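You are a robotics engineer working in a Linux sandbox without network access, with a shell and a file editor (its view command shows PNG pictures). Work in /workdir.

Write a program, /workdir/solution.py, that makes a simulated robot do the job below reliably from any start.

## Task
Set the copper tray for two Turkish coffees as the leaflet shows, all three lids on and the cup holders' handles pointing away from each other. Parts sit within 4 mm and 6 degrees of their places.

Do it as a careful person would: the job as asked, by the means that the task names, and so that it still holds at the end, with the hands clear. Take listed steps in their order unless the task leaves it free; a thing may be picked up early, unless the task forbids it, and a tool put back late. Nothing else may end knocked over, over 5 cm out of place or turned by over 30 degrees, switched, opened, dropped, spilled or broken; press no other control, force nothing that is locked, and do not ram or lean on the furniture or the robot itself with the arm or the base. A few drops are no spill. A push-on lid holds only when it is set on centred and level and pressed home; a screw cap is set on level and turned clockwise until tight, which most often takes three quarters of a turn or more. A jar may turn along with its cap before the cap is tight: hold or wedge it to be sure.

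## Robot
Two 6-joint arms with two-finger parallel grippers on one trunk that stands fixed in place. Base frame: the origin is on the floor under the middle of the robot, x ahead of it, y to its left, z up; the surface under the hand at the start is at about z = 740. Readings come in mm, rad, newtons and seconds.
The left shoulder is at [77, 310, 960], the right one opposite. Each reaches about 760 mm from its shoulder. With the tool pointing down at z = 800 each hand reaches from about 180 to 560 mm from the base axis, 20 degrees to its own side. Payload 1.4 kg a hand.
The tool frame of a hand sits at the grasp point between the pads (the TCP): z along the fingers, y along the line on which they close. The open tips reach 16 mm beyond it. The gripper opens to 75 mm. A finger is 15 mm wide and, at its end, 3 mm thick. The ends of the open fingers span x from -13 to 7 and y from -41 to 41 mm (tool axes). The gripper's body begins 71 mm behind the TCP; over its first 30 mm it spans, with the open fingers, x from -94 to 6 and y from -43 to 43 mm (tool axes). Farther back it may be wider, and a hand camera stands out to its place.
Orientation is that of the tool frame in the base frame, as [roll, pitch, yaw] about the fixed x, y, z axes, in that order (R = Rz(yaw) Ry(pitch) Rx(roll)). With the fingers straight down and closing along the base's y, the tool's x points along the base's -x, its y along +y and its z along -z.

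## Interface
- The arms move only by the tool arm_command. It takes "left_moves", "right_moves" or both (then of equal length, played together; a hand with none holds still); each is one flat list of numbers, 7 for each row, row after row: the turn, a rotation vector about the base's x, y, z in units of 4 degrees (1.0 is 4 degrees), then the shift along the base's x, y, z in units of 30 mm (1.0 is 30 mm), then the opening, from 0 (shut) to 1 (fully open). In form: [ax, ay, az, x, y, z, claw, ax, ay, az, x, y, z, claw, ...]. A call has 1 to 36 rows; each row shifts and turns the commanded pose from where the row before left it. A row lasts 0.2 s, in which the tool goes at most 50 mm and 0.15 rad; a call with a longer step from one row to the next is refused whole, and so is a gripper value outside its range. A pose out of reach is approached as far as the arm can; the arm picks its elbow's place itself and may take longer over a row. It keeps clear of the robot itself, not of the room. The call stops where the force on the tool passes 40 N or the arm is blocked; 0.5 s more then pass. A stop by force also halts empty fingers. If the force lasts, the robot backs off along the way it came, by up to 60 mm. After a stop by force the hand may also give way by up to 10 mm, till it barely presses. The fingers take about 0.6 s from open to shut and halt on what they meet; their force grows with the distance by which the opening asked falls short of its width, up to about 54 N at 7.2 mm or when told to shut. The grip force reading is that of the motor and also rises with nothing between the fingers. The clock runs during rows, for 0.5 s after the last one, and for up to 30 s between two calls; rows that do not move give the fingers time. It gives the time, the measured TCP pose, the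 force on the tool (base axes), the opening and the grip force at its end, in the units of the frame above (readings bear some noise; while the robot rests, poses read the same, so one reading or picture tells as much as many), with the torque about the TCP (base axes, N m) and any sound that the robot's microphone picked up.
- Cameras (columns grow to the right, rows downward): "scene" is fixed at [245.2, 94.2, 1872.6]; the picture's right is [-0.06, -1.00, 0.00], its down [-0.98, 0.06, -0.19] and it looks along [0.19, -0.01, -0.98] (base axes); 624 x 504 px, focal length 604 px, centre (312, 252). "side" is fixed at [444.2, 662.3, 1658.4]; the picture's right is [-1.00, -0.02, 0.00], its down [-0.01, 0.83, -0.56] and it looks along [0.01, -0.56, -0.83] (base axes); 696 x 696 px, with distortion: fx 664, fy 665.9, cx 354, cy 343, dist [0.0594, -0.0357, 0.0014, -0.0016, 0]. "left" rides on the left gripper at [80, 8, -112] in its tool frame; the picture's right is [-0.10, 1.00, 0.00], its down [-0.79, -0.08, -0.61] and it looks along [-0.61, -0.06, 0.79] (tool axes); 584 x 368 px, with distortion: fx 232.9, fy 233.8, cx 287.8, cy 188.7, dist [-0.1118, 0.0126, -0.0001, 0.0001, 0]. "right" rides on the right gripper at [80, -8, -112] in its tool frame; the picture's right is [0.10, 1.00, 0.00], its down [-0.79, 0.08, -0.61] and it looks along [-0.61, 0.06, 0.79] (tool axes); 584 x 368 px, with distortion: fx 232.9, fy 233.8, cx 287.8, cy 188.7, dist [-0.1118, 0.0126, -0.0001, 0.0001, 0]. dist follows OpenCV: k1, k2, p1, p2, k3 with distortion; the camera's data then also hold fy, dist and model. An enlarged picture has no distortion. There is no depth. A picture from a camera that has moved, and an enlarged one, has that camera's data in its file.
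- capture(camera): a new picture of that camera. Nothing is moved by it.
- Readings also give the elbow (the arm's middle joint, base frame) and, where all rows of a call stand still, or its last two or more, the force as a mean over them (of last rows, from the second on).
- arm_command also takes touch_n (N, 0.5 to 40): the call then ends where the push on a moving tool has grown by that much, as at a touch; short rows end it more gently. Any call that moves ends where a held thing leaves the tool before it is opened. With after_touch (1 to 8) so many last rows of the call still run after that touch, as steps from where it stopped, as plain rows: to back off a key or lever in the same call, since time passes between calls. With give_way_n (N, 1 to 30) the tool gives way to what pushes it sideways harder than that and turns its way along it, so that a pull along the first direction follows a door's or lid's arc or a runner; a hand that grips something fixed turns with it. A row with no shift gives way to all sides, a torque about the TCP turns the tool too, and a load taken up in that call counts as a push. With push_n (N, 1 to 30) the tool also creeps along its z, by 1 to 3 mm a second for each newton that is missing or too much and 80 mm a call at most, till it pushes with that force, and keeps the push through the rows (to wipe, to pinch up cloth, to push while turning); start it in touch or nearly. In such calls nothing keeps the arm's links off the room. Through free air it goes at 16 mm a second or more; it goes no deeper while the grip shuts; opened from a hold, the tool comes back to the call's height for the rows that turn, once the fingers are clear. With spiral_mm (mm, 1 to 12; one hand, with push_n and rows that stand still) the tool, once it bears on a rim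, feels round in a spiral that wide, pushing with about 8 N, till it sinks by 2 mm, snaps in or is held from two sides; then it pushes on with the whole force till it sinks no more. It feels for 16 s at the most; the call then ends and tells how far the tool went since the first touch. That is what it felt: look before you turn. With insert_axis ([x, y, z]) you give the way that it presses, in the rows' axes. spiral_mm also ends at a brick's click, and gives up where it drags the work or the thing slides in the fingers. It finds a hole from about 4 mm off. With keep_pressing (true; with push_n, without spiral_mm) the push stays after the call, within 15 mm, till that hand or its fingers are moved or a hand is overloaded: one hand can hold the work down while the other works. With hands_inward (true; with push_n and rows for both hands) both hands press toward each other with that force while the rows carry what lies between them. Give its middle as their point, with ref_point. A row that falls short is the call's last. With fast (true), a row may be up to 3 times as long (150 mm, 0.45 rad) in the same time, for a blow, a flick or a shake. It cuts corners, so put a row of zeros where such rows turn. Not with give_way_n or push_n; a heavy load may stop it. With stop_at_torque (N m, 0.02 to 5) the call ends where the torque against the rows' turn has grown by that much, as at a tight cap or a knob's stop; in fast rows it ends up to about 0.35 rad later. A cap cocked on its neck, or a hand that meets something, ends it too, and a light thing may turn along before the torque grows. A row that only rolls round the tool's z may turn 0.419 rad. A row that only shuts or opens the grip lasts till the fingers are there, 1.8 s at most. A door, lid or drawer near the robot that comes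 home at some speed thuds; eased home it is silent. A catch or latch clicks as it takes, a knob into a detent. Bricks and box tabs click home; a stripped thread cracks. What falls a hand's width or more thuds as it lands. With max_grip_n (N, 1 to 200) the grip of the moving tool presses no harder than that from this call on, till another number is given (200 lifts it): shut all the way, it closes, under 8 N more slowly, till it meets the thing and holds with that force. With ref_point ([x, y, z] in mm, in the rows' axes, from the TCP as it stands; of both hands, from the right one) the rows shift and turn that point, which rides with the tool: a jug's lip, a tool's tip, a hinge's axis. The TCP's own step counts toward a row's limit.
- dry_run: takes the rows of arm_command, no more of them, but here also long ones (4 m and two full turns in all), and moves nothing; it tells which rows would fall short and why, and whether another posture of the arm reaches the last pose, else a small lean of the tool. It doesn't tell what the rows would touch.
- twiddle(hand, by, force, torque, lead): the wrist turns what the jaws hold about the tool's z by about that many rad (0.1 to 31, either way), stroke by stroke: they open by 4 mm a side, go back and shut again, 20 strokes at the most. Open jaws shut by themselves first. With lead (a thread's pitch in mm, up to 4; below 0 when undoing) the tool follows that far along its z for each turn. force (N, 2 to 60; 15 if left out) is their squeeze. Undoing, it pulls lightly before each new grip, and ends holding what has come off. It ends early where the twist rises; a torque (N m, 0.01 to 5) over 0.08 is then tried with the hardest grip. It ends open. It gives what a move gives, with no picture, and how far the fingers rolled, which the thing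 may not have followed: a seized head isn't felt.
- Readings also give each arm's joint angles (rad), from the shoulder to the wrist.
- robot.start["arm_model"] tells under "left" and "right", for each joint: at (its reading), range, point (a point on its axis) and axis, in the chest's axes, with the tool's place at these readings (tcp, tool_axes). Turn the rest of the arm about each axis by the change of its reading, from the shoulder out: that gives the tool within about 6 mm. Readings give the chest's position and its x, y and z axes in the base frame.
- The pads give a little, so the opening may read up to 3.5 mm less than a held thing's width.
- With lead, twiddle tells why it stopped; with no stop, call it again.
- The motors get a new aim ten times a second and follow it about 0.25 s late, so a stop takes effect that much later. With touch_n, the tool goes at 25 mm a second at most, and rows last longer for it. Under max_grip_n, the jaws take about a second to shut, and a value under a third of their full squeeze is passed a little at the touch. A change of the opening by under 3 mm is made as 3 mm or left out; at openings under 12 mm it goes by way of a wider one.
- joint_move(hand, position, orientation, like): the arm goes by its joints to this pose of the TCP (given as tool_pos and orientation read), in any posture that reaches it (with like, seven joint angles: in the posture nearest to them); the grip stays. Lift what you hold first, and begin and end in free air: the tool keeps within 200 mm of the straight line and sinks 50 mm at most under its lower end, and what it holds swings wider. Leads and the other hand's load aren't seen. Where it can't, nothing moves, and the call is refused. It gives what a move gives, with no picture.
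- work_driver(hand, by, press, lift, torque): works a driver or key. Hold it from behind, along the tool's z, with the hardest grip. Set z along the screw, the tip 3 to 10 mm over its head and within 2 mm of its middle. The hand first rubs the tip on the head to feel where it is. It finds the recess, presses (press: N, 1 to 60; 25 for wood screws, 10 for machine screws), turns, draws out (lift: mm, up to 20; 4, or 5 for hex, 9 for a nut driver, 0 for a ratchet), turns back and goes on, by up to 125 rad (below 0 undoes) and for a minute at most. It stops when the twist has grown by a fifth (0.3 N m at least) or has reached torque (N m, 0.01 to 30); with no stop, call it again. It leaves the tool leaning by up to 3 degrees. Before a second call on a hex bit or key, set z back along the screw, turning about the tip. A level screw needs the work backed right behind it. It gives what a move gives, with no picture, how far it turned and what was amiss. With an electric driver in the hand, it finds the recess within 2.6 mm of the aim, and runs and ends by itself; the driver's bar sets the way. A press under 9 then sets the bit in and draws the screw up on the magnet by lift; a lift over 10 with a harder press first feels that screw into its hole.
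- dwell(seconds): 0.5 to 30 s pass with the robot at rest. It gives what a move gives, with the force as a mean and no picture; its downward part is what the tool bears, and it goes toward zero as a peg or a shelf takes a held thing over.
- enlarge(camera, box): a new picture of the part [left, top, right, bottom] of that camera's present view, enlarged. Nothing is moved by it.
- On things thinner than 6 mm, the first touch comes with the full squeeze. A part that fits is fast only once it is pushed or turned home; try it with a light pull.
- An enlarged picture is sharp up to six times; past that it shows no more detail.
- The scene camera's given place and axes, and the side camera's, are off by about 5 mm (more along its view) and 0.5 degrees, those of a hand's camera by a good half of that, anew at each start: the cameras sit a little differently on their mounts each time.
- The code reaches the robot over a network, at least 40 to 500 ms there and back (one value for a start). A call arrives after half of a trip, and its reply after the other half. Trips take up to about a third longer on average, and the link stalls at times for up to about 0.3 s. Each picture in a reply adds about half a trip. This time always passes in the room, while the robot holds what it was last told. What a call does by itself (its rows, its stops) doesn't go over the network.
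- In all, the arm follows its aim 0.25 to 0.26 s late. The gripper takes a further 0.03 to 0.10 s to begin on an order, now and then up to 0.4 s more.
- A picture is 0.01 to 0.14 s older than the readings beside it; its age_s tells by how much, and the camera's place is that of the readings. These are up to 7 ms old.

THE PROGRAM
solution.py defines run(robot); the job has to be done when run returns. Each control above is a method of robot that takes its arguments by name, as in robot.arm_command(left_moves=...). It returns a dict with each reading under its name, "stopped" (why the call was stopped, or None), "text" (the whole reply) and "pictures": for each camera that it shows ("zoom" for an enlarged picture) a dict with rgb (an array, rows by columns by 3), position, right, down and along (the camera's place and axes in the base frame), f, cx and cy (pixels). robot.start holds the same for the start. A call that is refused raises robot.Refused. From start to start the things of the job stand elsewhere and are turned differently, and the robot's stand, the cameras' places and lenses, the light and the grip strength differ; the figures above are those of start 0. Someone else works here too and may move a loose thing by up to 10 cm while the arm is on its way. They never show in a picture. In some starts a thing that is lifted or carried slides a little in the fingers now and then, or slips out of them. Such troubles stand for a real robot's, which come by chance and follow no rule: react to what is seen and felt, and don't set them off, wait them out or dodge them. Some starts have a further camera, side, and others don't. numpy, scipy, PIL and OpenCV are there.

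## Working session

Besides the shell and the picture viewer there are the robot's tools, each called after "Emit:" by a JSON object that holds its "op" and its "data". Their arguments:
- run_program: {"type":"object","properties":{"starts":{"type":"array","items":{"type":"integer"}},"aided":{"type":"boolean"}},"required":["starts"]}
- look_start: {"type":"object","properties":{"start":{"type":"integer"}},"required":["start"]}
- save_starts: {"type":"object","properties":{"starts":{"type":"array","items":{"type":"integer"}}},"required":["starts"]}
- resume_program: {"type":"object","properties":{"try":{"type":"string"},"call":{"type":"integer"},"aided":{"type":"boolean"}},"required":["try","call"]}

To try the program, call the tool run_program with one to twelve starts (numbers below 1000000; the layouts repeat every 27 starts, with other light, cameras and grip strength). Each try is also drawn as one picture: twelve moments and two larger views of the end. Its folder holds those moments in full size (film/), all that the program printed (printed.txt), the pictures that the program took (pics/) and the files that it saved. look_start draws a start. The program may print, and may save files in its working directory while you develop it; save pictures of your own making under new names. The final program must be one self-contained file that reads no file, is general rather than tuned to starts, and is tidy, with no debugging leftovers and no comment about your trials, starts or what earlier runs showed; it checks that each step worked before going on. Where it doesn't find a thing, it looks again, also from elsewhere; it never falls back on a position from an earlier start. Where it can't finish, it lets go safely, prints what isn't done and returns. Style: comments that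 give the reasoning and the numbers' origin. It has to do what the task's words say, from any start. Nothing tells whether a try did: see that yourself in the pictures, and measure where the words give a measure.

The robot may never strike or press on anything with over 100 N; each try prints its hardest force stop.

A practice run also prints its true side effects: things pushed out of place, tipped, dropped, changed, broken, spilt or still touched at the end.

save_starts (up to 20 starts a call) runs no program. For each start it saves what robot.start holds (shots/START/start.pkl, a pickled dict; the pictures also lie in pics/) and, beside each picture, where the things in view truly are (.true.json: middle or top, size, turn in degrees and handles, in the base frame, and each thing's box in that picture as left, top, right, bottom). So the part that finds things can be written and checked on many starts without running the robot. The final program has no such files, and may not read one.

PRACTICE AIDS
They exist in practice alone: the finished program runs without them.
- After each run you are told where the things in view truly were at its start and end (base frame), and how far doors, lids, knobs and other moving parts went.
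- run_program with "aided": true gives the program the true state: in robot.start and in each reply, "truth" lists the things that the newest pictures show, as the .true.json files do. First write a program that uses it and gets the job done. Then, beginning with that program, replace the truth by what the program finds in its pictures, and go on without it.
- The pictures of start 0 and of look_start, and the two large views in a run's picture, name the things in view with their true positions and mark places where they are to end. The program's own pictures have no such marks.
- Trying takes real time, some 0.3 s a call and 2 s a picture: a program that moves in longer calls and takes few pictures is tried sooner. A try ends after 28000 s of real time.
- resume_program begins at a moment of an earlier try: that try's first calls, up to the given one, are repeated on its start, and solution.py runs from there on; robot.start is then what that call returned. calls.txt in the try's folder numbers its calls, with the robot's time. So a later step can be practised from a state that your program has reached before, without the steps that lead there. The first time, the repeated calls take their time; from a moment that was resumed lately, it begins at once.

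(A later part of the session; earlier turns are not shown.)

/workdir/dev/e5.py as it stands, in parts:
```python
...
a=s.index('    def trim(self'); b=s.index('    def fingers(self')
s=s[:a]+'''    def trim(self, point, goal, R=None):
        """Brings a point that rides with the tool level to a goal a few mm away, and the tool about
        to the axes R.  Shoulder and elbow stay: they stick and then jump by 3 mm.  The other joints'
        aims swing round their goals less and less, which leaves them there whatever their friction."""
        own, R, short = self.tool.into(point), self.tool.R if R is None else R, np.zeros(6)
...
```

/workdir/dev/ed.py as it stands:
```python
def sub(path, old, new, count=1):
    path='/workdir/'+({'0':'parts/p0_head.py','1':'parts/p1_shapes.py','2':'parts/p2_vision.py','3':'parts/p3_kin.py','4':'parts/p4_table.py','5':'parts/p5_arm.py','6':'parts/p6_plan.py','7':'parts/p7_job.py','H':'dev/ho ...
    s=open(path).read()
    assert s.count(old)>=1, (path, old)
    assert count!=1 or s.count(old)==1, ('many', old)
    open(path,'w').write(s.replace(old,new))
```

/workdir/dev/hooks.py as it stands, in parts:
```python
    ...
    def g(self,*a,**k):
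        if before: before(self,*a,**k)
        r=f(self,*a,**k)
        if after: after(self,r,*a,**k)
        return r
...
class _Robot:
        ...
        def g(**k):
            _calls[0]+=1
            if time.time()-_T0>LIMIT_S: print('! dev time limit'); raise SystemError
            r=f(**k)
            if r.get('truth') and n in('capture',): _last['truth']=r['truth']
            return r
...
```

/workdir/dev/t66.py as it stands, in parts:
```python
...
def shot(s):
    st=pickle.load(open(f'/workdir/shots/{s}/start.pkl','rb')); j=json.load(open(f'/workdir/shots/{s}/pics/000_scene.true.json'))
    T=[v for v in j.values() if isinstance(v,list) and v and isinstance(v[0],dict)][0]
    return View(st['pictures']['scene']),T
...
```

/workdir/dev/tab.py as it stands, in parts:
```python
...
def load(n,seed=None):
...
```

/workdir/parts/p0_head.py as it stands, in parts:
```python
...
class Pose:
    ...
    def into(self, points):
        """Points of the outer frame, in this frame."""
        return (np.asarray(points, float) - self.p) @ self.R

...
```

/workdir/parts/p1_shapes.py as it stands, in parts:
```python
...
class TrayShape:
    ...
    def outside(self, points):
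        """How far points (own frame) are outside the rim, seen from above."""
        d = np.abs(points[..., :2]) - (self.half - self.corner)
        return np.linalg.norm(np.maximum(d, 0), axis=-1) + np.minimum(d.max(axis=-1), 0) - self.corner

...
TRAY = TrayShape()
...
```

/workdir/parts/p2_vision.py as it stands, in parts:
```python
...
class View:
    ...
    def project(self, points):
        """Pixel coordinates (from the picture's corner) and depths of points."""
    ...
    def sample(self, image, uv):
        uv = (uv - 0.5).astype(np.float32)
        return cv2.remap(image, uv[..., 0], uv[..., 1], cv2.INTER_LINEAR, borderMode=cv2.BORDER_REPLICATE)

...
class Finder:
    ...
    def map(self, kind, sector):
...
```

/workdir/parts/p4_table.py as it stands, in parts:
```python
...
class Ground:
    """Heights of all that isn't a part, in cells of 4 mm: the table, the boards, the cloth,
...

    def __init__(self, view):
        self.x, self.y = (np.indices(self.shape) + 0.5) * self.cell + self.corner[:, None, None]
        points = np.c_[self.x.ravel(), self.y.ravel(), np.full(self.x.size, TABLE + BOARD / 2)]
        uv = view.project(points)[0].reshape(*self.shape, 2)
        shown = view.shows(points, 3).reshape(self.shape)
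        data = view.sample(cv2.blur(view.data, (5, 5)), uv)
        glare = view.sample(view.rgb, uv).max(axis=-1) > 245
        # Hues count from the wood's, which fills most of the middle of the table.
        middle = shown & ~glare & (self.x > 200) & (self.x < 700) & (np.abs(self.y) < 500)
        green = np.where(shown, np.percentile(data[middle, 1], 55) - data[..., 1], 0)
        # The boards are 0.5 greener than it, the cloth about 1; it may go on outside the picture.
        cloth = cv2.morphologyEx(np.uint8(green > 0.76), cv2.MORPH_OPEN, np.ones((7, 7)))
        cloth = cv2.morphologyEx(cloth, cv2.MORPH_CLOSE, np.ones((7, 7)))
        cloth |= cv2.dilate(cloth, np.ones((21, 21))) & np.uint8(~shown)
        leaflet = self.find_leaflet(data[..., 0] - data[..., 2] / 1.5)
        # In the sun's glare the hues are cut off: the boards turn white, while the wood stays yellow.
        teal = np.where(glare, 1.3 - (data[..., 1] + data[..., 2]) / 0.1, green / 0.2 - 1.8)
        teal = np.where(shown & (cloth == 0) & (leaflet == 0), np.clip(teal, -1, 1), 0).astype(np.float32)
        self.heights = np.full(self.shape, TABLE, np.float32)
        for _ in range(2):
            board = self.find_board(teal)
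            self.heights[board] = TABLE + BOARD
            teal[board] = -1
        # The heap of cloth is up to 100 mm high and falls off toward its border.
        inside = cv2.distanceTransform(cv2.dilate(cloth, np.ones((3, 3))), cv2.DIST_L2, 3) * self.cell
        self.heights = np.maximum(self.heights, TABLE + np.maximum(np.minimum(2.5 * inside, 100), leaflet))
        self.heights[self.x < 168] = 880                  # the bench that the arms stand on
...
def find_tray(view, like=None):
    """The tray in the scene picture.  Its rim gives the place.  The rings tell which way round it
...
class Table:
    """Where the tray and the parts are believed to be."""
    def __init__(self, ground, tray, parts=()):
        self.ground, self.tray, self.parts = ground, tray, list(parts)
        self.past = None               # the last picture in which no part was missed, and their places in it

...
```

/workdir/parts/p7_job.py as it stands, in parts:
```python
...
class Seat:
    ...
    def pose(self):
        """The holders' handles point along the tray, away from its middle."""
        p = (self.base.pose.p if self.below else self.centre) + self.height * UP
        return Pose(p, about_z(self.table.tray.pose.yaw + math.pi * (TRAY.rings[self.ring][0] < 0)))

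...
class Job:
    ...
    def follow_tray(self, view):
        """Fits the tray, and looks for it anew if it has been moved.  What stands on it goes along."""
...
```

```bash
cd /workdir/dev; cat t66.py; cat > t68.py <<'E'
from t66 import *
outs=[]
for s in map(int,sys.argv[1:]):
    v,T=shot(s); g=Ground(v)
    points=np.c_[g.x.ravel(),g.y.ravel(),np.full(g.x.size,744)]
    uv=v.project(points)[0].reshape(*g.shape,2); im=v.sample(v.rgb,uv)
    h=np.clip((g.heights-740)*12,0,255).astype(np.uint8)
    outs.append(np.hstack([im[::-1,::-1],np.dstack([h]*3)[::-1,::-1]]))
cv2.imwrite('/workdir/pics/a.png',cv2.resize(np.vstack(outs)[...,::-1].astype(np.uint8),None,fx=1.3,fy=1.3))
E
python t68.py 16 14 93
```

```text
from core import *
import json,os
def shot(s):
    st=pickle.load(open(f'/workdir/shots/{s}/start.pkl','rb')); j=json.load(open(f'/workdir/shots/{s}/pics/000_scene.true.json'))
    T=[v for v in j.values() if isinstance(v,list) and v and isinstance(v[0],dict)][0]
    return View(st['pictures']['scene']),T
def boards(T,x,y,m=0):
    out=[]
    for t in T:
        if 'board' in t['name']:
            a=math.radians(t['yaw']); u,v=x-t['centre'][0],y-t['centre'][1]
            out.append(np.maximum(np.abs(u*math.cos(a)+v*math.sin(a))-110,np.abs(v*math.cos(a)-u*math.sin(a))-145)<m)
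    return out
S=sorted(map(int,os.listdir('/workdir/shots')))
if __name__=='__main__':
  for s in S:
    v,T=shot(s); x,y=(np.indices(Ground.shape)+.5)*4+Ground.corner[:,None,None]
    P=np.c_[x.ravel(),y.ravel(),np.full(x.size,744)]; uv=v.project(P)[0].reshape(*x.shape,2); shown=v.shows(P,3).reshape(x.shape)
    d=v.sample(cv2.blur(v.data,(2,2)),uv); mid=shown&(x>200)&(x<700)&(np.abs(y)<500)
    B=[b&shown for b in boards(T,x,y,-6) ]; near=np.any(boards(T,x,y,25),0)&~np.any(boards(T,x,y,8),0)&shown
    if not B: continue
    b=np.any(B,0); w=np.percentile(d[mid,1],55)
    c=[t for t in T if 'shirt' in t['name']]; cl=shown&(np.hypot(x-c[0]['centre'][0],y-c[0]['centre'][1])<35) if c else shown&False
    f=lambda m,k,q:np.percentile(k[m],q).round(2) if m.any() else None
    if w-np.percentile(d[b,1],30)<0.48 or s in (0,1,2): print(s,'w %.2f'%w,'rg board',f(b,d[...,1],[10,30,50,70]),'wood',f(near,d[...,1],[10,30,50]),'cloth',f(cl,d[...,1],[30,70]),'rb board',f(b,d[...,1]+d[...,2],[30,70]),'wood',f(near,d[...,1]+d[...,2],[10,30]),'L',f(b,d[...,0],[50]))
```

View /workdir/pics/a.png

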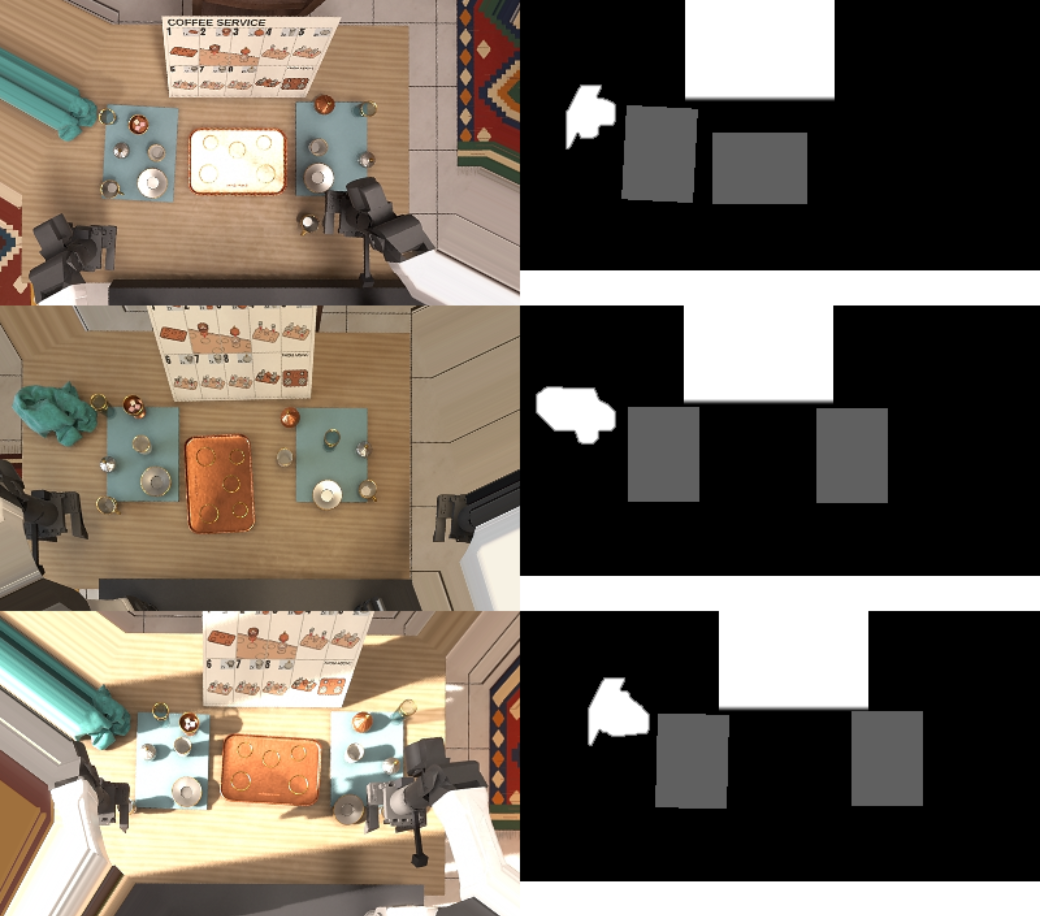

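```bash
cd /workdir; cat parts/p7*
```

```text
# ------------------------------------------------------------------ the job

class Seat:
    """A place of the leaflet: on a ring of the tray, or on the part of another seat."""

    def __init__(self, table, shape, ring, below=None):
        self.table, self.shape, self.ring, self.below = table, shape, ring, below
        self.height = SITS_ON[shape][1] if below else TRAY.floor
        self.part = None

    @property
    def base(self):
        return self.below.part if self.below else self.table.tray

    @property
    def under(self):
        """The parts that bear this seat's, from the top down."""
        return [self.below.part] + self.below.under if self.below else []

    @property
    def centre(self):
        return self.table.tray.pose.out([*TRAY.rings[self.ring][:2], 0])

    @property
    def pose(self):
        """The holders' handles point along the tray, away from its middle."""
        p = (self.base.pose.p if self.below else self.centre) + self.height * UP
        return Pose(p, about_z(self.table.tray.pose.yaw + math.pi * (TRAY.rings[self.ring][0] < 0)))

    def errors(self, part):
        """How far the part is from sitting here: mm aside of its base or of the ring, and degrees of its handle."""
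        twist = math.degrees(wrap(part.pose.yaw - self.pose.yaw)) if part.shape is HOLDER else 0.0
        return max(np.linalg.norm((part.middle - p)[:2]) for p in (self.pose.p, self.centre)), abs(twist)

    def blocked_by(self, part):
        return self.shape.distance(self.pose.into(part.pose.out(part.shape.hull_points()))).min() < 3


def leaflet_steps(table):
    """The seats of the leaflet's steps 2 to 8; the tray of step 1 lies ready."""
    bowl = [Seat(table, BOWL, 'bowl')]
    saucers = [Seat(table, SAUCER, 'saucer' + end) for end in '-+']

    def onto(seats, shape):
        return [Seat(table, shape, seat.ring, seat) for seat in seats]
    holders = onto(saucers, HOLDER)
    cups = onto(holders, CUP)
    return [bowl, onto(bowl, BOWL_LID), [Seat(table, GLASS, 'glass' + end) for end in '-+'],
            saucers, holders, cups, onto(cups, CUP_LID)]


def unsure(part, level):
    """The covariance of a part that is known to about so many mm."""
    return spread_of(level, 0.01, 0.01, 1.5 * level) if part.flat else spread_of(level, level, 1.5 * level, 1.5 * level)


GRIP_FORCE = 20.0        # ample for parts of 100 g at most, and far from what would crack porcelain
TRIES = 25               # of mishaps, after which the job is given up
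MOVES = 45               # twelve are needed when nothing has to be set down on the way


class Job:
    def __init__(self, robot):
        self.robot, self.table, self.steps = robot, None, []
        self.arms = [Arm(robot, 1), Arm(robot, -1)]
        self.scene = View(robot.start['pictures']['scene'])
        self.stale = True              # the map has to be made anew before the next move
        self.mishaps = 0               # since a part was last set on its seat
        self.moves = 0

    @property
    def seats(self):
        return [seat for step in self.steps for seat in step]

    @property
    def riders(self):
        return [seat.part for seat in self.seats if seat.part]

    @property
    def loose_parts(self):
        return [part for part in self.table.parts if part not in self.riders]

    # -------------------------------------------------------------- going about

    def travel(self, arm, goal):
        for other in self.arms:
            if other is not arm:
                self.park(other)
        arm.follow(way_to(self.table, arm, goal))

    def park(self, arm):
        """Beside the table, where the arm hides nothing from the scene camera."""
        if not arm.parked:
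            arm.follow(way_to(self.table, arm, Pose([150, 560 * arm.side, 1000], lean(1.2 * arm.side, 0))))
            arm.anchor()
            arm.parked = True

    # -------------------------------------------------------------- looking from above

    def survey(self):
        """Finds the tray and all the parts with the scene camera, and what it misses with the hands'."""
        for arm in self.arms:
            self.park(arm)
        w, h = (self.scene.size // 3).tolist()
        view = View(stitched([self.robot.enlarge(camera='scene', box=[i * w, j * h, i * w + w, j * h + h])
                              ['pictures']['zoom'] for i in range(3) for j in range(3)]))
        first = self.table is None
        if first:
            self.table = Table(Ground(view), find_tray(view))
            self.steps = leaflet_steps(self.table)
        else:
            self.table.ground = Ground(view)
            self.follow_tray(view)
            self.table.search_stacks(self.closer)
            self.check_seats()
            self.check_loose_parts()
        for manner in MANNERS if self.mishaps else (STANDING, LYING):      # the slow search is for what has fallen
            self.table.search(view, self.closer, manner)
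        if first or any(seat.shape in self.table.missing() for seat in self.open_seats()):
            for arm in self.arms:
                self.scout(arm)
        if not self.table.missing():
            self.table.past = view, [part.middle for part in self.table.parts]
        self.stale = False

    def closer(self, point, half=70):
        return enlarged(self.robot, 'scene', self.scene, point, half)

    def inspect(self):
        """Checks a finished step from above, with the arms out of the way."""
        for arm in self.arms:
            self.park(arm)
        self.follow_tray(self.closer(self.table.tray.middle, 190))
        self.check_seats()

    def follow_tray(self, view):
        """Fits the tray, and looks for it anew if it has been moved.  What stands on it goes along."""
        table, tray = self.table, Thing(TRAY, self.table.tray.pose)
        for anew in (False, True):
            if anew:
                tray = find_tray(view, like=table.tray)
            screens = [Thing(part.shape, tray.pose * table.tray.pose.inverse() * part.pose) for part in self.riders]
            fit([view], [tray], [loose(tray, 3, 0.01, 0.01, 1)], [6, 4, 2.5, 1.5], screens)
            if tray.score > FOUND:
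                for part in self.riders:
                    part.pose = tray.pose * table.tray.pose.inverse() * part.pose
                table.tray.pose = tray.pose
                return
        raise Trouble('the tray is not found')

    def check_seats(self):
        """Frees the seats whose parts are off, and those that rest on them."""
        for ring in TRAY.rings:
            stack, borne = [seat for seat in self.seats if seat.ring == ring and seat.part], False
            view = stack and self.closer(stack[-1].part.middle)
            for seat in stack[::-1]:
                # What bears a well seated part is in its place, but a holder may still be turned.
                if borne and seat.shape is not HOLDER or self.sits(seat, view, borne):
                    borne = True
                else:
                    for upper in stack[stack.index(seat):]:
                        upper.part = None
                    borne = False

    def check_loose_parts(self):
        """Forgets the parts that are no longer where they were."""
        table = self.table
        for part in self.loose_parts:
            zoom = self.closer(part.middle)
            if zoom.shows(part.middle, 40)[0]:
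                if table.on_tray(part.middle):     # it may stand on another part, so its height is kept
                    fit([zoom], [part], [loose(part, 3, 0.3, 3, 5)], [5, 3, 1.5], table.parts)
                else:
                    table.rest(zoom, part, table.parts)
                if part.score < FOUND and (part.seen > 25 or not table.on_tray(part.middle)):
                    table.parts.remove(part)
            elif part.doubted:
                table.parts.remove(part)

    def sits(self, seat, view, covered):
        """Whether the view shows the seat's part well seated.  From above, only a lid tells its tilt,
        by its knob; other parts that are not down in their places show it by standing aside."""
        part, known, lid = seat.part, seat.part.pose, seat.shape.knob is not None
        spread = spread_of(0.3 if covered else 2, 0.01, 4 if lid else 0.01, 4)
        for _ in range(2):
            fit([view], [part], [Freedom([part], part.middle, spread)], [5, 3, 2, 1.5], self.table.parts, step=2.0)
            if not (seat.shape is HOLDER and turn_to_handle(view, part, self.table.parts)):
                break
        aside, twist = seat.errors(part)
        part.flat = part.score > 0.3 and aside < 3.4 and twist < 5 and part.tilt < 4.5
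        if part.flat:
            part.pose = Pose([*part.pose.p[:2], known.p[2]], about_z(part.pose.yaw))
        return part.flat

    # -------------------------------------------------------------- looking with a hand

    def scout(self, arm):
        """Looks for missing parts over the arm's half of the table, from the outer side inward."""
        table = self.table
        for bearing in np.radians([25, -15, -55]) * arm.side:
            if not table.missing():
                return
            self.align(arm)
            p = shoulder(arm.side) + 270 * direction(bearing, math.pi / 2)
            self.travel(arm, Pose([*p[:2], 950], lean(bearing, -0.15)))
            ahead = np.array([*p[:2], TABLE]) + 150 * direction(bearing, math.pi / 2)
            self.look(arm, ahead, {}, astray=40)
            wide = arm.views(ahead, 75)[1]
            for manner in MANNERS if self.mishaps > 1 else (STANDING, LYING):
                table.search(wide, lambda point: enlarged(self.robot, arm.name, wide, point, 70), manner, [arm.hand])

    def align(self, arm):
        """Before its first grasp an arm looks at its own fingers, and at the tray from two sides."""
        if arm.aligned:
            return
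        toward = self.table.tray.middle - shoulder(arm.side)
        bearing = math.atan2(toward[1], toward[0])
        arm.opening = OPEN
        for reach, twist, tilt, height in ((340, 0.0, 0.0, 940), (430, -0.7 * arm.side, 0.3, 900)):
            p = shoulder(arm.side) + reach * direction(bearing - 0.25 * twist, math.pi / 2)
            self.travel(arm, Pose([*p[:2], height], lean(bearing + twist, tilt)))
            arm.calibrated = arm.calibrated or arm.calibrate()
            if not self.look(arm, self.table.tray.middle, {}, astray=50):
                raise Trouble("the hand's camera doesn't find the tray")
        arm.aligned = True

    def look(self, arm, point, targets, astray=0):
        """Fits all that the hand's camera sees near the point.  That tells where the tool truly is,
        how it holds its load, and where the targets are: things, each with its covariance.
        The picture may be astray mm off the map."""
        views = arm.views(point, 75)
        agreed = self.match(arm, views, point, targets, astray) or self.match(arm, views, point, targets, astray + 15)
        for thing in {*targets, arm.held} - {None, self.table.tray, *self.riders}:
            # It may have been mapped from afar, or have slid in the fingers; then one rim can pass for another.
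            held, screens = thing is arm.held, [arm.hand] + self.table.parts
            moved = thing.score < FOUND + 0.25 * (held or thing.lying) and seek(views[0], thing, screens, held and arm.tool)
            if thing.shape is HOLDER and thing.score > FOUND and turn_to_handle(views[0], thing, screens) or moved:
                if held:
                    arm.grip = arm.tool.inverse() * thing.pose
                agreed = self.match(arm, views, point, targets, 0)
        return agreed

    def match(self, arm, views, point, targets, astray):
        table, hand, load = self.table, arm.hand, [arm.held] if arm.held else []
        arm.update()
        for view in views:
            view.pose = arm.tool * arm.mount
        near = [thing for thing in table.things if thing not in load and (
            thing in targets or max(np.linalg.norm(thing.middle - point) - 170 - 2 * astray,
                                    np.linalg.norm(thing.middle - views[0].pose.p) - 360 - astray) < thing.shape.bound)]
        group, before = [table.tray] + self.riders, {thing: thing.pose for thing in table.things}
        eye = arm.freedom([hand] + views + load)
        freedoms = [eye, Freedom(group, table.tray.middle, spread_of(1.5, 0.01, 0.01, 0.3))]
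        for thing in near + load:
            if thing in load:                      # if it slides, it slides down
                freedoms.append(Freedom(load, arm.tool.p, targets.get(thing, spread_of(0.6, 2, 2.5, 2.5))))
            elif thing in targets and thing is not table.tray:
                freedoms.append(Freedom([thing], thing.middle, targets[thing]))
            elif thing not in group:
                freedoms.append(Freedom([thing], thing.middle, unsure(thing, 2)))
        screens = [hand] + near + load
        if astray and near:
            turn_onto(eye, views[1], near, screens, astray)
        doubt = max(math.sqrt(np.trace(f.covariance[:3, :3]) / 3 + 100 ** 2 * f.covariance[3, 3] * (f is eye))
                    for f in freedoms)
        fit(views, near + load, freedoms, np.geomspace(np.clip(2.5 * doubt, 4, 10), 1.5, 5), screens)
        if load and arm.held.score > FOUND:
            arm.grip = hand.pose.inverse() * arm.held.pose
        agreed = sum((thing.score - 0.35) * thing.seen for thing in near) > -5
        for thing, pose in before.items():
            if not (agreed and (thing in targets or thing in group)):
                thing.pose = pose
        arm.update()
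        if agreed:
            arm.learn(eye)
            for thing in near:                     # each is doubted once; the scene camera has the last word
                if (thing.seen > 40 and thing.score < 0.2 and thing not in targets and not thing.doubted
                        and np.linalg.norm(thing.middle - views[0].pose.p) < 300):
                    thing.doubted = self.stale = True
        return agreed

    # -------------------------------------------------------------- choosing what to do

    def choose(self, seats):
        """The next move of a step, and its seat.  Each of two like parts goes to the seat that
        suits both best.  What is in the way is put aside first."""
        shape = seats[0].shape
        parts = [part for part in self.loose_parts if part.shape is shape]
        for seat in seats:
            for part in sorted(self.loose_parts, key=lambda part: -part.middle[2]):
                if seat.blocked_by(part):
                    if part.shape is not shape:
                        return self.aside(part), None
                    parts, seats = [part], [seat]
        if not parts:
            raise Trouble(f'no {shape.name} is found')
        for relays in (False, True):
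            moves = {(part, seat): first_move(self.table, self.arms, part, seat.pose, relays)
                     for part in parts for seat in seats}
            pairs = min((list(zip(parts, order)) for order in (seats, seats[::-1])),
                        key=lambda pairs: sum(min(moves[pair].cost, 99) for pair in pairs))
            part, seat = min(pairs, key=lambda pair: moves[pair].cost)
            if moves[part, seat].cost < RELAY + 2:
                break
        if self.topmost(part) is not part:
            return self.aside(part), None
        if np.isfinite(moves[part, seat].cost):
            return moves[part, seat], seat
        near = sorted(self.loose_parts, key=lambda other: np.linalg.norm(other.middle - part.middle))[1:5]
        for others in [[other] for other in near] + [near]:
            if others and np.isfinite(first_move(self.table.without(others), self.arms, part, seat.pose).cost):
                return self.aside(others[0]), None
        raise Trouble(f'no grasp takes the {shape.name} to its place')

    def topmost(self, part):
        """The highest of the parts that stand in or on this one, or itself."""
        return max((other for other in self.loose_parts
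                    if np.linalg.norm((other.middle - part.middle)[:2]) < part.shape.radius - 5),
                   key=lambda other: other.middle[2])

    def aside(self, part):
        move = first_move(self.table, self.arms, self.topmost(part), None)
        if not np.isfinite(move.cost):
            raise Trouble(f'a {move.part.shape.name} is in the way and cannot be moved')
        return move

    # -------------------------------------------------------------- taking and setting down

    def take(self, move):
        table, arm, part, hold = self.table, move.arm, move.part, HOLDS[move.part.shape]
        shy = 3.0 * (part.shape is CUP and table.on_tray(part.middle))      # or its holder may come along

        def over(distance):
            pose = part.pose * move.stance.open * move.grip
            return pose.shifted(distance * away(part.shape, pose.R) + shy * UP)

        def find(level):
            if not self.look(arm, part.middle, {part: unsure(part, level)}) or part.score < FOUND or self.stale:
                part.doubted = True
                if part.score < FOUND and not table.on_tray(part.middle):
                    table.parts.remove(part)       # from close by it may turn out to lie otherwise
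                    table.identify(arm.views(part.middle, 75)[0], part.middle, [arm.hand] + table.parts)
                raise Trouble(f'the {part.shape.name} or a thing near it is not where it was')
        arm.opening, arm.busy_with = opening_for(part.shape, part.pose), part.shape
        self.travel(arm, over(HOVER))
        find(4)
        arm.line(over(20), 12)
        find(2)
        arm.line(over(0), 7)
        find(1.5)
        arm.trim(arm.tool.p, over(0).p)
        for _ in range(3):
            if abs(over(0).p[2] - arm.tool.p[2]) > 1.5:
                arm.line(Pose(over(0).p, arm.tool.R), 4)
                arm.trim(arm.tool.p, over(0).p)
        grip, held_at = arm.tool.inverse() * part.pose, part.pose * move.stance.shut * move.grip
        arm.fingers(0, max_grip_n=GRIP_FORCE)
        if not hold.fits(arm.gap):
            raise Trouble(f'the fingers closed to {arm.gap:.0f} mm on the {part.shape.name}')
        if part.shape is SAUCER:                           # the pinch turns its wall between the pads
            grip = Pose(move.grip.inverse().p + [grip.p[0] - (move.stance.open * move.grip).inverse().p[0], 0, 0],
                        move.grip.R.T)
        grip.p[1] = move.grip.inverse().p[1]               # the fingers draw it to their middle
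        arm.source = arm.tool, part.lowest
        arm.held, arm.grip, part.flat = part, grip, False
        arm.line(held_at.shifted((15 + hold.entry) * UP), 8)
        self.look(arm, part.middle, {part: spread_of(2.5 if part.shape is SAUCER else 1.2, 2.5, 5, 5)})
        if part.score < FOUND:
            raise Trouble(f'the {part.shape.name} does not sit in the fingers as it should')

    def stance_for(self, arm, place, stances=None):
        """The cost of the best stance for letting the load go at that place, and that stance."""
        part = arm.held
        stances = stances or (TURNS[:1] if part.shape is HOLDER else stances_of(part.shape))
        costs = grasp_costs(self.table, arm, part, place, [arm.grip.inverse()], HOLDS[part.shape].narrow, stances)[0]
        return costs.min(), stances[costs.argmin()]

    def put(self, arm, seat, relay=None):
        """Sets the load on its seat, or down on the table at the relay pose."""
        part, hold = arm.held, HOLDS[arm.held.shape]
        cost, stance = self.stance_for(arm, relay or seat.pose)
        if not np.isfinite(cost):
            raise Trouble(f'the {part.shape.name} cannot be set down as it is held')
        planned, axes = arm.grip, ((relay or seat.pose) * stance.shut).R @ arm.grip.R.T
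        # A tipped saucer goes down 4 mm short, so that the far edge of its foot lands well inside
        # the ring, and is then slid on to its place.
        ahead = -((relay or seat.pose) * stance.shut).R[:, 1] * [1, 1, 0] * (stance.slant > 0 and not relay)

        def place(on=-4.0):
            return ((relay or seat.pose) * stance.shut).shifted(on * ahead)

        def over(height):
            """The tool's pose that has the load so high over its place.  A round part may have any turn."""
            goal, R = place(), axes @ arm.grip.R
            if part.shape is not HOLDER:
                goal = Pose(goal.p, swing(R[:, 2], goal.axis) @ R)
            return goal.shifted(height * UP) * arm.grip.inverse()

        def off(on=-4.0):
            miss = place(on).p - part.pose.p
            return np.linalg.norm(miss[:2]), -miss[2], math.degrees(np.linalg.norm(turn_of(over(0).R @ arm.tool.R.T)))

        def look(base=0.2):
            targets = {} if relay else {thing: spread_of(base, 0.01, 0.01, 0.01) for thing in seat.under}
            seen = self.look(arm, part.middle if relay else (part.pose.p + place().p) / 2 + 10 * UP, targets)
            if not relay and (not seen or part.score < 0.35):
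                raise Trouble(f'the {part.shape.name} or its place is not seen')
            if (degrees_between(arm.grip.axis, planned.axis) > 6
                    and not np.isfinite(self.stance_for(arm, relay or seat.pose, [stance])[0])):
                raise Trouble(f'the {part.shape.name} has swung too far in the fingers')
        self.travel(arm, over(hold.entry + 30))
        look(base=1.5)
        for attempt in range(4):
            arm.line(over(hold.entry), 8)
            for _ in range(3):
                look(base=0.5 if attempt else 0.2)
                aside, above, askew = off()
                if aside < (4 if relay else 1.5 if ahead.any() else 1) and (relay or askew < 1.5):
                    break
                if above < hold.entry - 3 or askew > 1.5 or aside > 4:
                    arm.line(over(hold.entry), 8)
                arm.trim(part.pose.p, place().p, over(0).R)
            # The aim lies 3 mm too deep, which the soft arm turns into a push of a newton or two.
            arm.line(arm.tool.shifted(place().p - part.pose.p - 3 * UP), 5, learn=False)
            if ahead.any():
                arm.line(arm.tool.shifted(place(0).p - part.pose.p - 2 * UP), 2, learn=False)
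            look()
            if ahead.any() and off(0)[0] > 1.2:
                arm.trim(part.pose.p, place(0).p)
                look()
            aside, above, askew = off(0)
            # The steeper the camera looks down, the less it tells of heights.
            down = above < 1.8 + 2 * unit(part.middle - (arm.tool * arm.mount).p)[2] ** 2
            if down and (relay or aside < 2.2 and askew < 3):
                break
        else:
            if above > 7 and not relay:
                raise Trouble(f'the {part.shape.name} does not go down into its place')
        # The plays of a stack may add up to more than is allowed, so each part draws it back to the middle.
        for _ in range(3 if down and not relay and seat.below else 0):
            if np.linalg.norm((seat.centre - part.pose.p)[:2]) > 1.2:
                arm.trim(part.pose.p, seat.centre)
                look(base=1.0)
        self.let_go(arm, stance)
        under = {} if relay else {thing: spread_of(0.7, 0.01, 0.01, 1) for thing in seat.under}
        self.look(arm, part.middle, {part: spread_of(2, 1.5, 3, 3), **under})
        goal = relay or seat.pose
        if part.score > 0.35 and abs(part.pose.p[2] - goal.p[2]) < 7:
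            part.settle(goal.p[2] - part.shape.drop(goal.R), 10 if relay else 3.6)
        arm.line(arm.tool.shifted(25 * away(part.shape, arm.tool.R)), 12)
        arm.busy_with = None
        if not self.look(arm, part.middle, {part: unsure(part, 1.5)}) or part.score < 0.35:
            part.doubted = True
            raise Trouble(f'the {part.shape.name} is not where it was set down')
        if not relay:
            aside, twist = seat.errors(part)
            if part.flat and aside < 3.8 and twist < 4:
                seat.part, self.mishaps = part, 0
                for each in self.arms:
                    each.failures.clear()

    @staticmethod
    def let_go(arm, stance):
        """Opens the fingers and draws them back.  A saucer's rim rides down on the lower finger."""
        part, grip, arm.held = arm.held, arm.grip, None
        arm.fingers(HOLDS[part.shape].narrow)
        if stance.slant:
            part.pose = part.pose * stance.shut.inverse()
            arm.line(part.pose * stance.open * grip.inverse(), 4, learn=False)
        arm.line(arm.tool.shifted(20 * away(part.shape, arm.tool.R)), 7, learn=False)

    # -------------------------------------------------------------- the whole of it

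    def unload(self, arm):
        """Sets the load on a free place.  If that fails, it goes back with the hand as it was at the grasp."""
        part, (tool, ground) = arm.held, arm.source
        arm.line(arm.tool.shifted(10 * UP), 8, learn=False)
        places = [pose * stance.open for pose in relay_poses(self.table, part)
                  for stance in (TURNS[::6] if part.shape is HOLDER else TURNS[:1])]
        costs = [self.stance_for(arm, pose)[0] + np.linalg.norm(pose.p - arm.tool.p) / 200 for pose in places]
        if self.mishaps < 4 and np.isfinite(costs).any():
            self.put(arm, None, places[np.argmin(costs)])
        else:
            tool = tool.shifted(max(0, ground - Thing(part.shape, tool * arm.grip).lowest) * UP)
            self.travel(arm, tool.shifted(30 * UP))
            arm.line(tool, 5, learn=False)
            self.let_go(arm, TURNS[0])

    def free_hands(self):
        """After a mishap: sets down what is still held, and draws the hands back."""
        for arm in self.arms:
            if arm.held:
                arm.fingers(0)
                if HOLDS[arm.held.shape].fits(arm.gap):
                    self.unload(arm)
                else:                                      # it has slipped out, and may lie anywhere
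                    self.table.parts.remove(arm.held)
                    arm.held = None
            if arm.busy_with:
                arm.fingers(HOLDS[arm.busy_with].narrow)
                arm.line(arm.tool.shifted(40 * away(arm.busy_with, arm.tool.R)), 10, learn=False)
                arm.busy_with = None

    def open_seats(self):
        """The empty seats of the first step that isn't done."""
        return next((seats for step in self.steps if (seats := [seat for seat in step if not seat.part])), [])

    def work(self):
        """Goes on till a look from above finds every part on its seat."""
        while self.moves < MOVES:
            if self.stale:
                self.survey()
            seats = self.open_seats()
            if not seats:
                return
            move, seat = self.choose(seats)
            if not move.arm.aligned:
                self.align(move.arm)
                continue
            self.moves += 1
            self.take(move)
            self.put(move.arm, seat, move.relay)
            if all(seat.part for seat in seats) and not self.stale:
                self.inspect()

    def start_over(self):
        """Draws the lessons from a mishap, and tells whether another try is worth while."""
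        self.stale = True
        self.mishaps += 1
        for arm in self.arms:
            if self.mishaps > 1 and arm.busy_with:
                arm.failures.append(arm.tool)
            if self.mishaps % 3 == 0:              # the arm's idea of its own place may be at fault
                arm.forget()
        if self.table and self.mishaps == 5:       # or a part was mistaken from the first
            self.table.past = None
        return self.mishaps < 9

    def give_up(self):
        """Leaves nothing in the hands, and the hands clear of the table."""
        for action in (self.free_hands, *(partial(self.park, arm) for arm in self.arms)):
            with suppress(Trouble, self.robot.Refused):
                action()


def run(robot):
    job = Job(robot)
    for _ in range(TRIES):
        try:
            job.free_hands()
            job.work()
            break
        except (Trouble, robot.Refused) as trouble:
            print('Trouble:', trouble)
            if not job.start_over():
                break
    job.give_up()
    undone = [seat.shape.name for seat in job.seats if not seat.part]
    if undone or not job.seats:
        print('Not done: ' + (', '.join(undone) or 'everything, as the tray was not found'))
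    else:
        print('Done: the tray is set.')
```

```bash
cd /workdir/dev; python - <<'E'
from ed import sub
sub(4,"    def __init__(self, view):\n        self.x, self.y","    def __init__(self, view, tray):\n        self.x, self.y")
sub(4,"""        teal = np.where(shown & (cloth == 0) & (leaflet == 0), np.clip(teal, -1, 1), 0).astype(np.float32)
""","""        bare = (cloth == 0) & (leaflet == 0) & (TRAY.outside(tray.pose.into(points)[:, :2]) > 0).reshape(self.shape)
        teal = np.where(shown & bare, np.clip(teal, -1, 1), 0).astype(np.float32)
""")
sub(7,"""            self.table = Table(Ground(view), find_tray(view))
""","""            tray = find_tray(view)
            self.table = Table(Ground(view, tray), tray)
""")
sub(7,"""            self.table.ground = Ground(view)
            self.follow_tray(view)
""","""            self.follow_tray(view)
            self.table.ground = Ground(view, self.table.tray)
""")
E
grep -n "Ground(" *.py | head -20; python - <<'E'
import json
j=json.load(open('/workdir/shots/16/pics/000_scene.true.json'))
T=[v for v in j.values() if isinstance(v,list) and v and isinstance(v[0],dict)][0]
for t in T: print(t)
E
```

```text
quick.py:11:    job.table=Table(Ground(View(p)),T[0]); job.table.parts=T[1:]; job.steps=leaflet_steps(job.table)
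t11.py:16:    o=pickle.load(open(d+'/out.pkl','rb')); t0=time.time(); v=View(stitched(o['tiles'])); g=Ground(v); t1=time.time()
t13.py:4:    o=pickle.load(open(d+'/out.pkl','rb')); v=View(stitched(o['tiles'])); g=Ground(v)
t14.py:4:    o=pickle.load(open(d+'/out.pkl','rb')); v=View(stitched(o['tiles'])); g=Ground(v)
t15.py:15:    job=Job(R0(st)); job.table=Table(Ground(View(p)),tray); job.table.parts=[t for t in T if t is not tray]; job.steps=leaflet_steps(job.table)
t43.py:14:        g=Ground(v); print([ (x,int(g.heights[g.index([x,-47])])) for x in range(620,800,15)])
t45.py:5:    P.update(rgb=cv2.resize(P['rgb'],None,fx=3,fy=3),f=3*P['f'],cx=3*P['cx'],cy=3*P['cy']); v=View(P); g=Ground(v)
t53.py:4:v=S[1]; T=Table(Ground(v),find_tray(v)); pt=np.array([608,233,772.])
t56.py:8:        T=T or Table(Ground(v),find_tray(v))
t57.py:3:    v,cl=opened(surveys(run)[0]); n=[0]; T=Table(Ground(v),find_tray(v))
t58.py:16:    v,cl=opened(surveys(run)[0]); T=Table(Ground(v),find_tray(v))
t64.py:4:g=Ground(v); T=Table(g,find_tray(v)); T.search(v,c,0); print(T.missing())
t65.py:2:v,c=opened(surveys(sys.argv[1])[int(sys.argv[2])]); g=Ground(v)
t67.py:4:    v,T=shot(s); g=Ground(v); B=boards(T,g.x,g.y); est=(g.heights==748); other=g.heights>748
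t68.py:4:    v,T=shot(s); g=Ground(v)
{'name': 'copper coffee tray', 'centre': [505.0, 65.0, 747.0], 'size': [300.0, 205.0, 14.0], 'yaw': -90.0, 'tilt': 0, 'foot_top_z': [740.0, 754.0], 'box': [243, 189, 370, 332]}
{'name': 'metal saucer', 'centre': [440.0, 324.0, 756.0], 'size': [90.0, 90.0, 16.0], 'yaw': -93.0, 'tilt': 0, 'foot_top_z': [748.0, 763.0], 'box': [364, 325, 405, 366]}
{'name': 'cup holder', 'centre': [422.0, 437.0, 769.0], 'size': [72.0, 53.0, 42.0], 'yaw': -115.0, 'tilt': 0, 'foot_top_z': [748.0, 790.0], 'box': [406, 372, 432, 407]}
{'name': 'porcelain cup', 'centre': [533.0, 309.0, 770.0], 'size': [51.0, 51.0, 45.0], 'yaw': -93.0, 'tilt': 0, 'foot_top_z': [748.0, 793.0], 'box': [334, 348, 358, 372]}
{'name': 'small cup lid', 'centre': [539.0, 418.0, 770.0], 'size': [51.0, 51.0, 45.0], 'yaw': -93.0, 'tilt': 0, 'foot_top_z': [748.0, 793.0], 'box': [354, 393, 377, 417]}
{'name': 'small water glass', 'centre': [637.0, 448.0, 784.0], 'size': [46.0, 46.0, 72.0], 'yaw': -118.0, 'tilt': 0, 'foot_top_z': [748.0, 820.0], 'box': [324, 429, 346, 458]}
{'name': 'metal saucer', 'centre': [457.0, -180.0, 756.0], 'size': [90.0, 90.0, 16.0], 'yaw': -90.0, 'tilt': 0, 'foot_top_z': [748.0, 763.0], 'box': [257, 141, 295, 178]}
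{'name': 'cup holder', 'centre': [314.0, -143.0, 761.0], 'size': [72.0, 53.0, 42.0], 'yaw': 147.0, 'tilt': 0, 'foot_top_z': [740.0, 782.0], 'box': [321, 131, 351, 155]}
{'name': 'porcelain cup', 'centre': [550.0, -170.0, 770.0], 'size': [51.0, 51.0, 45.0], 'yaw': -90.0, 'tilt': 0, 'foot_top_z': [748.0, 793.0], 'box': [230, 166, 252, 189]}
{'name': 'small cup lid', 'centre': [512.0, -328.0, 770.0], 'size': [51.0, 51.0, 45.0], 'yaw': -117.0, 'tilt': 0, 'foot_top_z': [748.0, 793.0], 'box': [218, 109, 239, 129]}
{'name': 'small water glass', 'centre': [661.0, -304.0, 784.0], 'size': [46.0, 46.0, 72.0], 'yaw': 19.0, 'tilt': 0, 'foot_top_z': [748.0, 820.0], 'box': [159, 135, 187, 163]}
{'name': 'footed sweet bowl', 'centre': [616.0, 362.0, 770.0], 'size': [59.0, 59.0, 44.0], 'yaw': -81.0, 'tilt': 0, 'foot_top_z': [748.0, 792.0], 'box': [310, 387, 338, 415]}
{'name': 'large sweet lid', 'centre': [679.0, -199.0, 776.0], 'size': [61.0, 61.0, 56.0], 'yaw': -155.0, 'tilt': 0, 'foot_top_z': [748.0, 804.0], 'box': [176, 183, 203, 208]}
{'name': 'sweets board', 'centre': [545.0, -225.0, 744.0], 'size': [220.0, 290.0, 8.0], 'yaw': -90.0, 'tilt': 0, 'foot_top_z': [740.0, 748.0], 'box': [164, 109, 309, 229]}
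{'name': 'cup board', 'centre': [531.0, 364.0, 744.0], 'size': [220.0, 290.0, 8.0], 'yaw': -93.0, 'tilt': 0, 'foot_top_z': [740.0, 748.0], 'box': [279, 309, 436, 454]}
```

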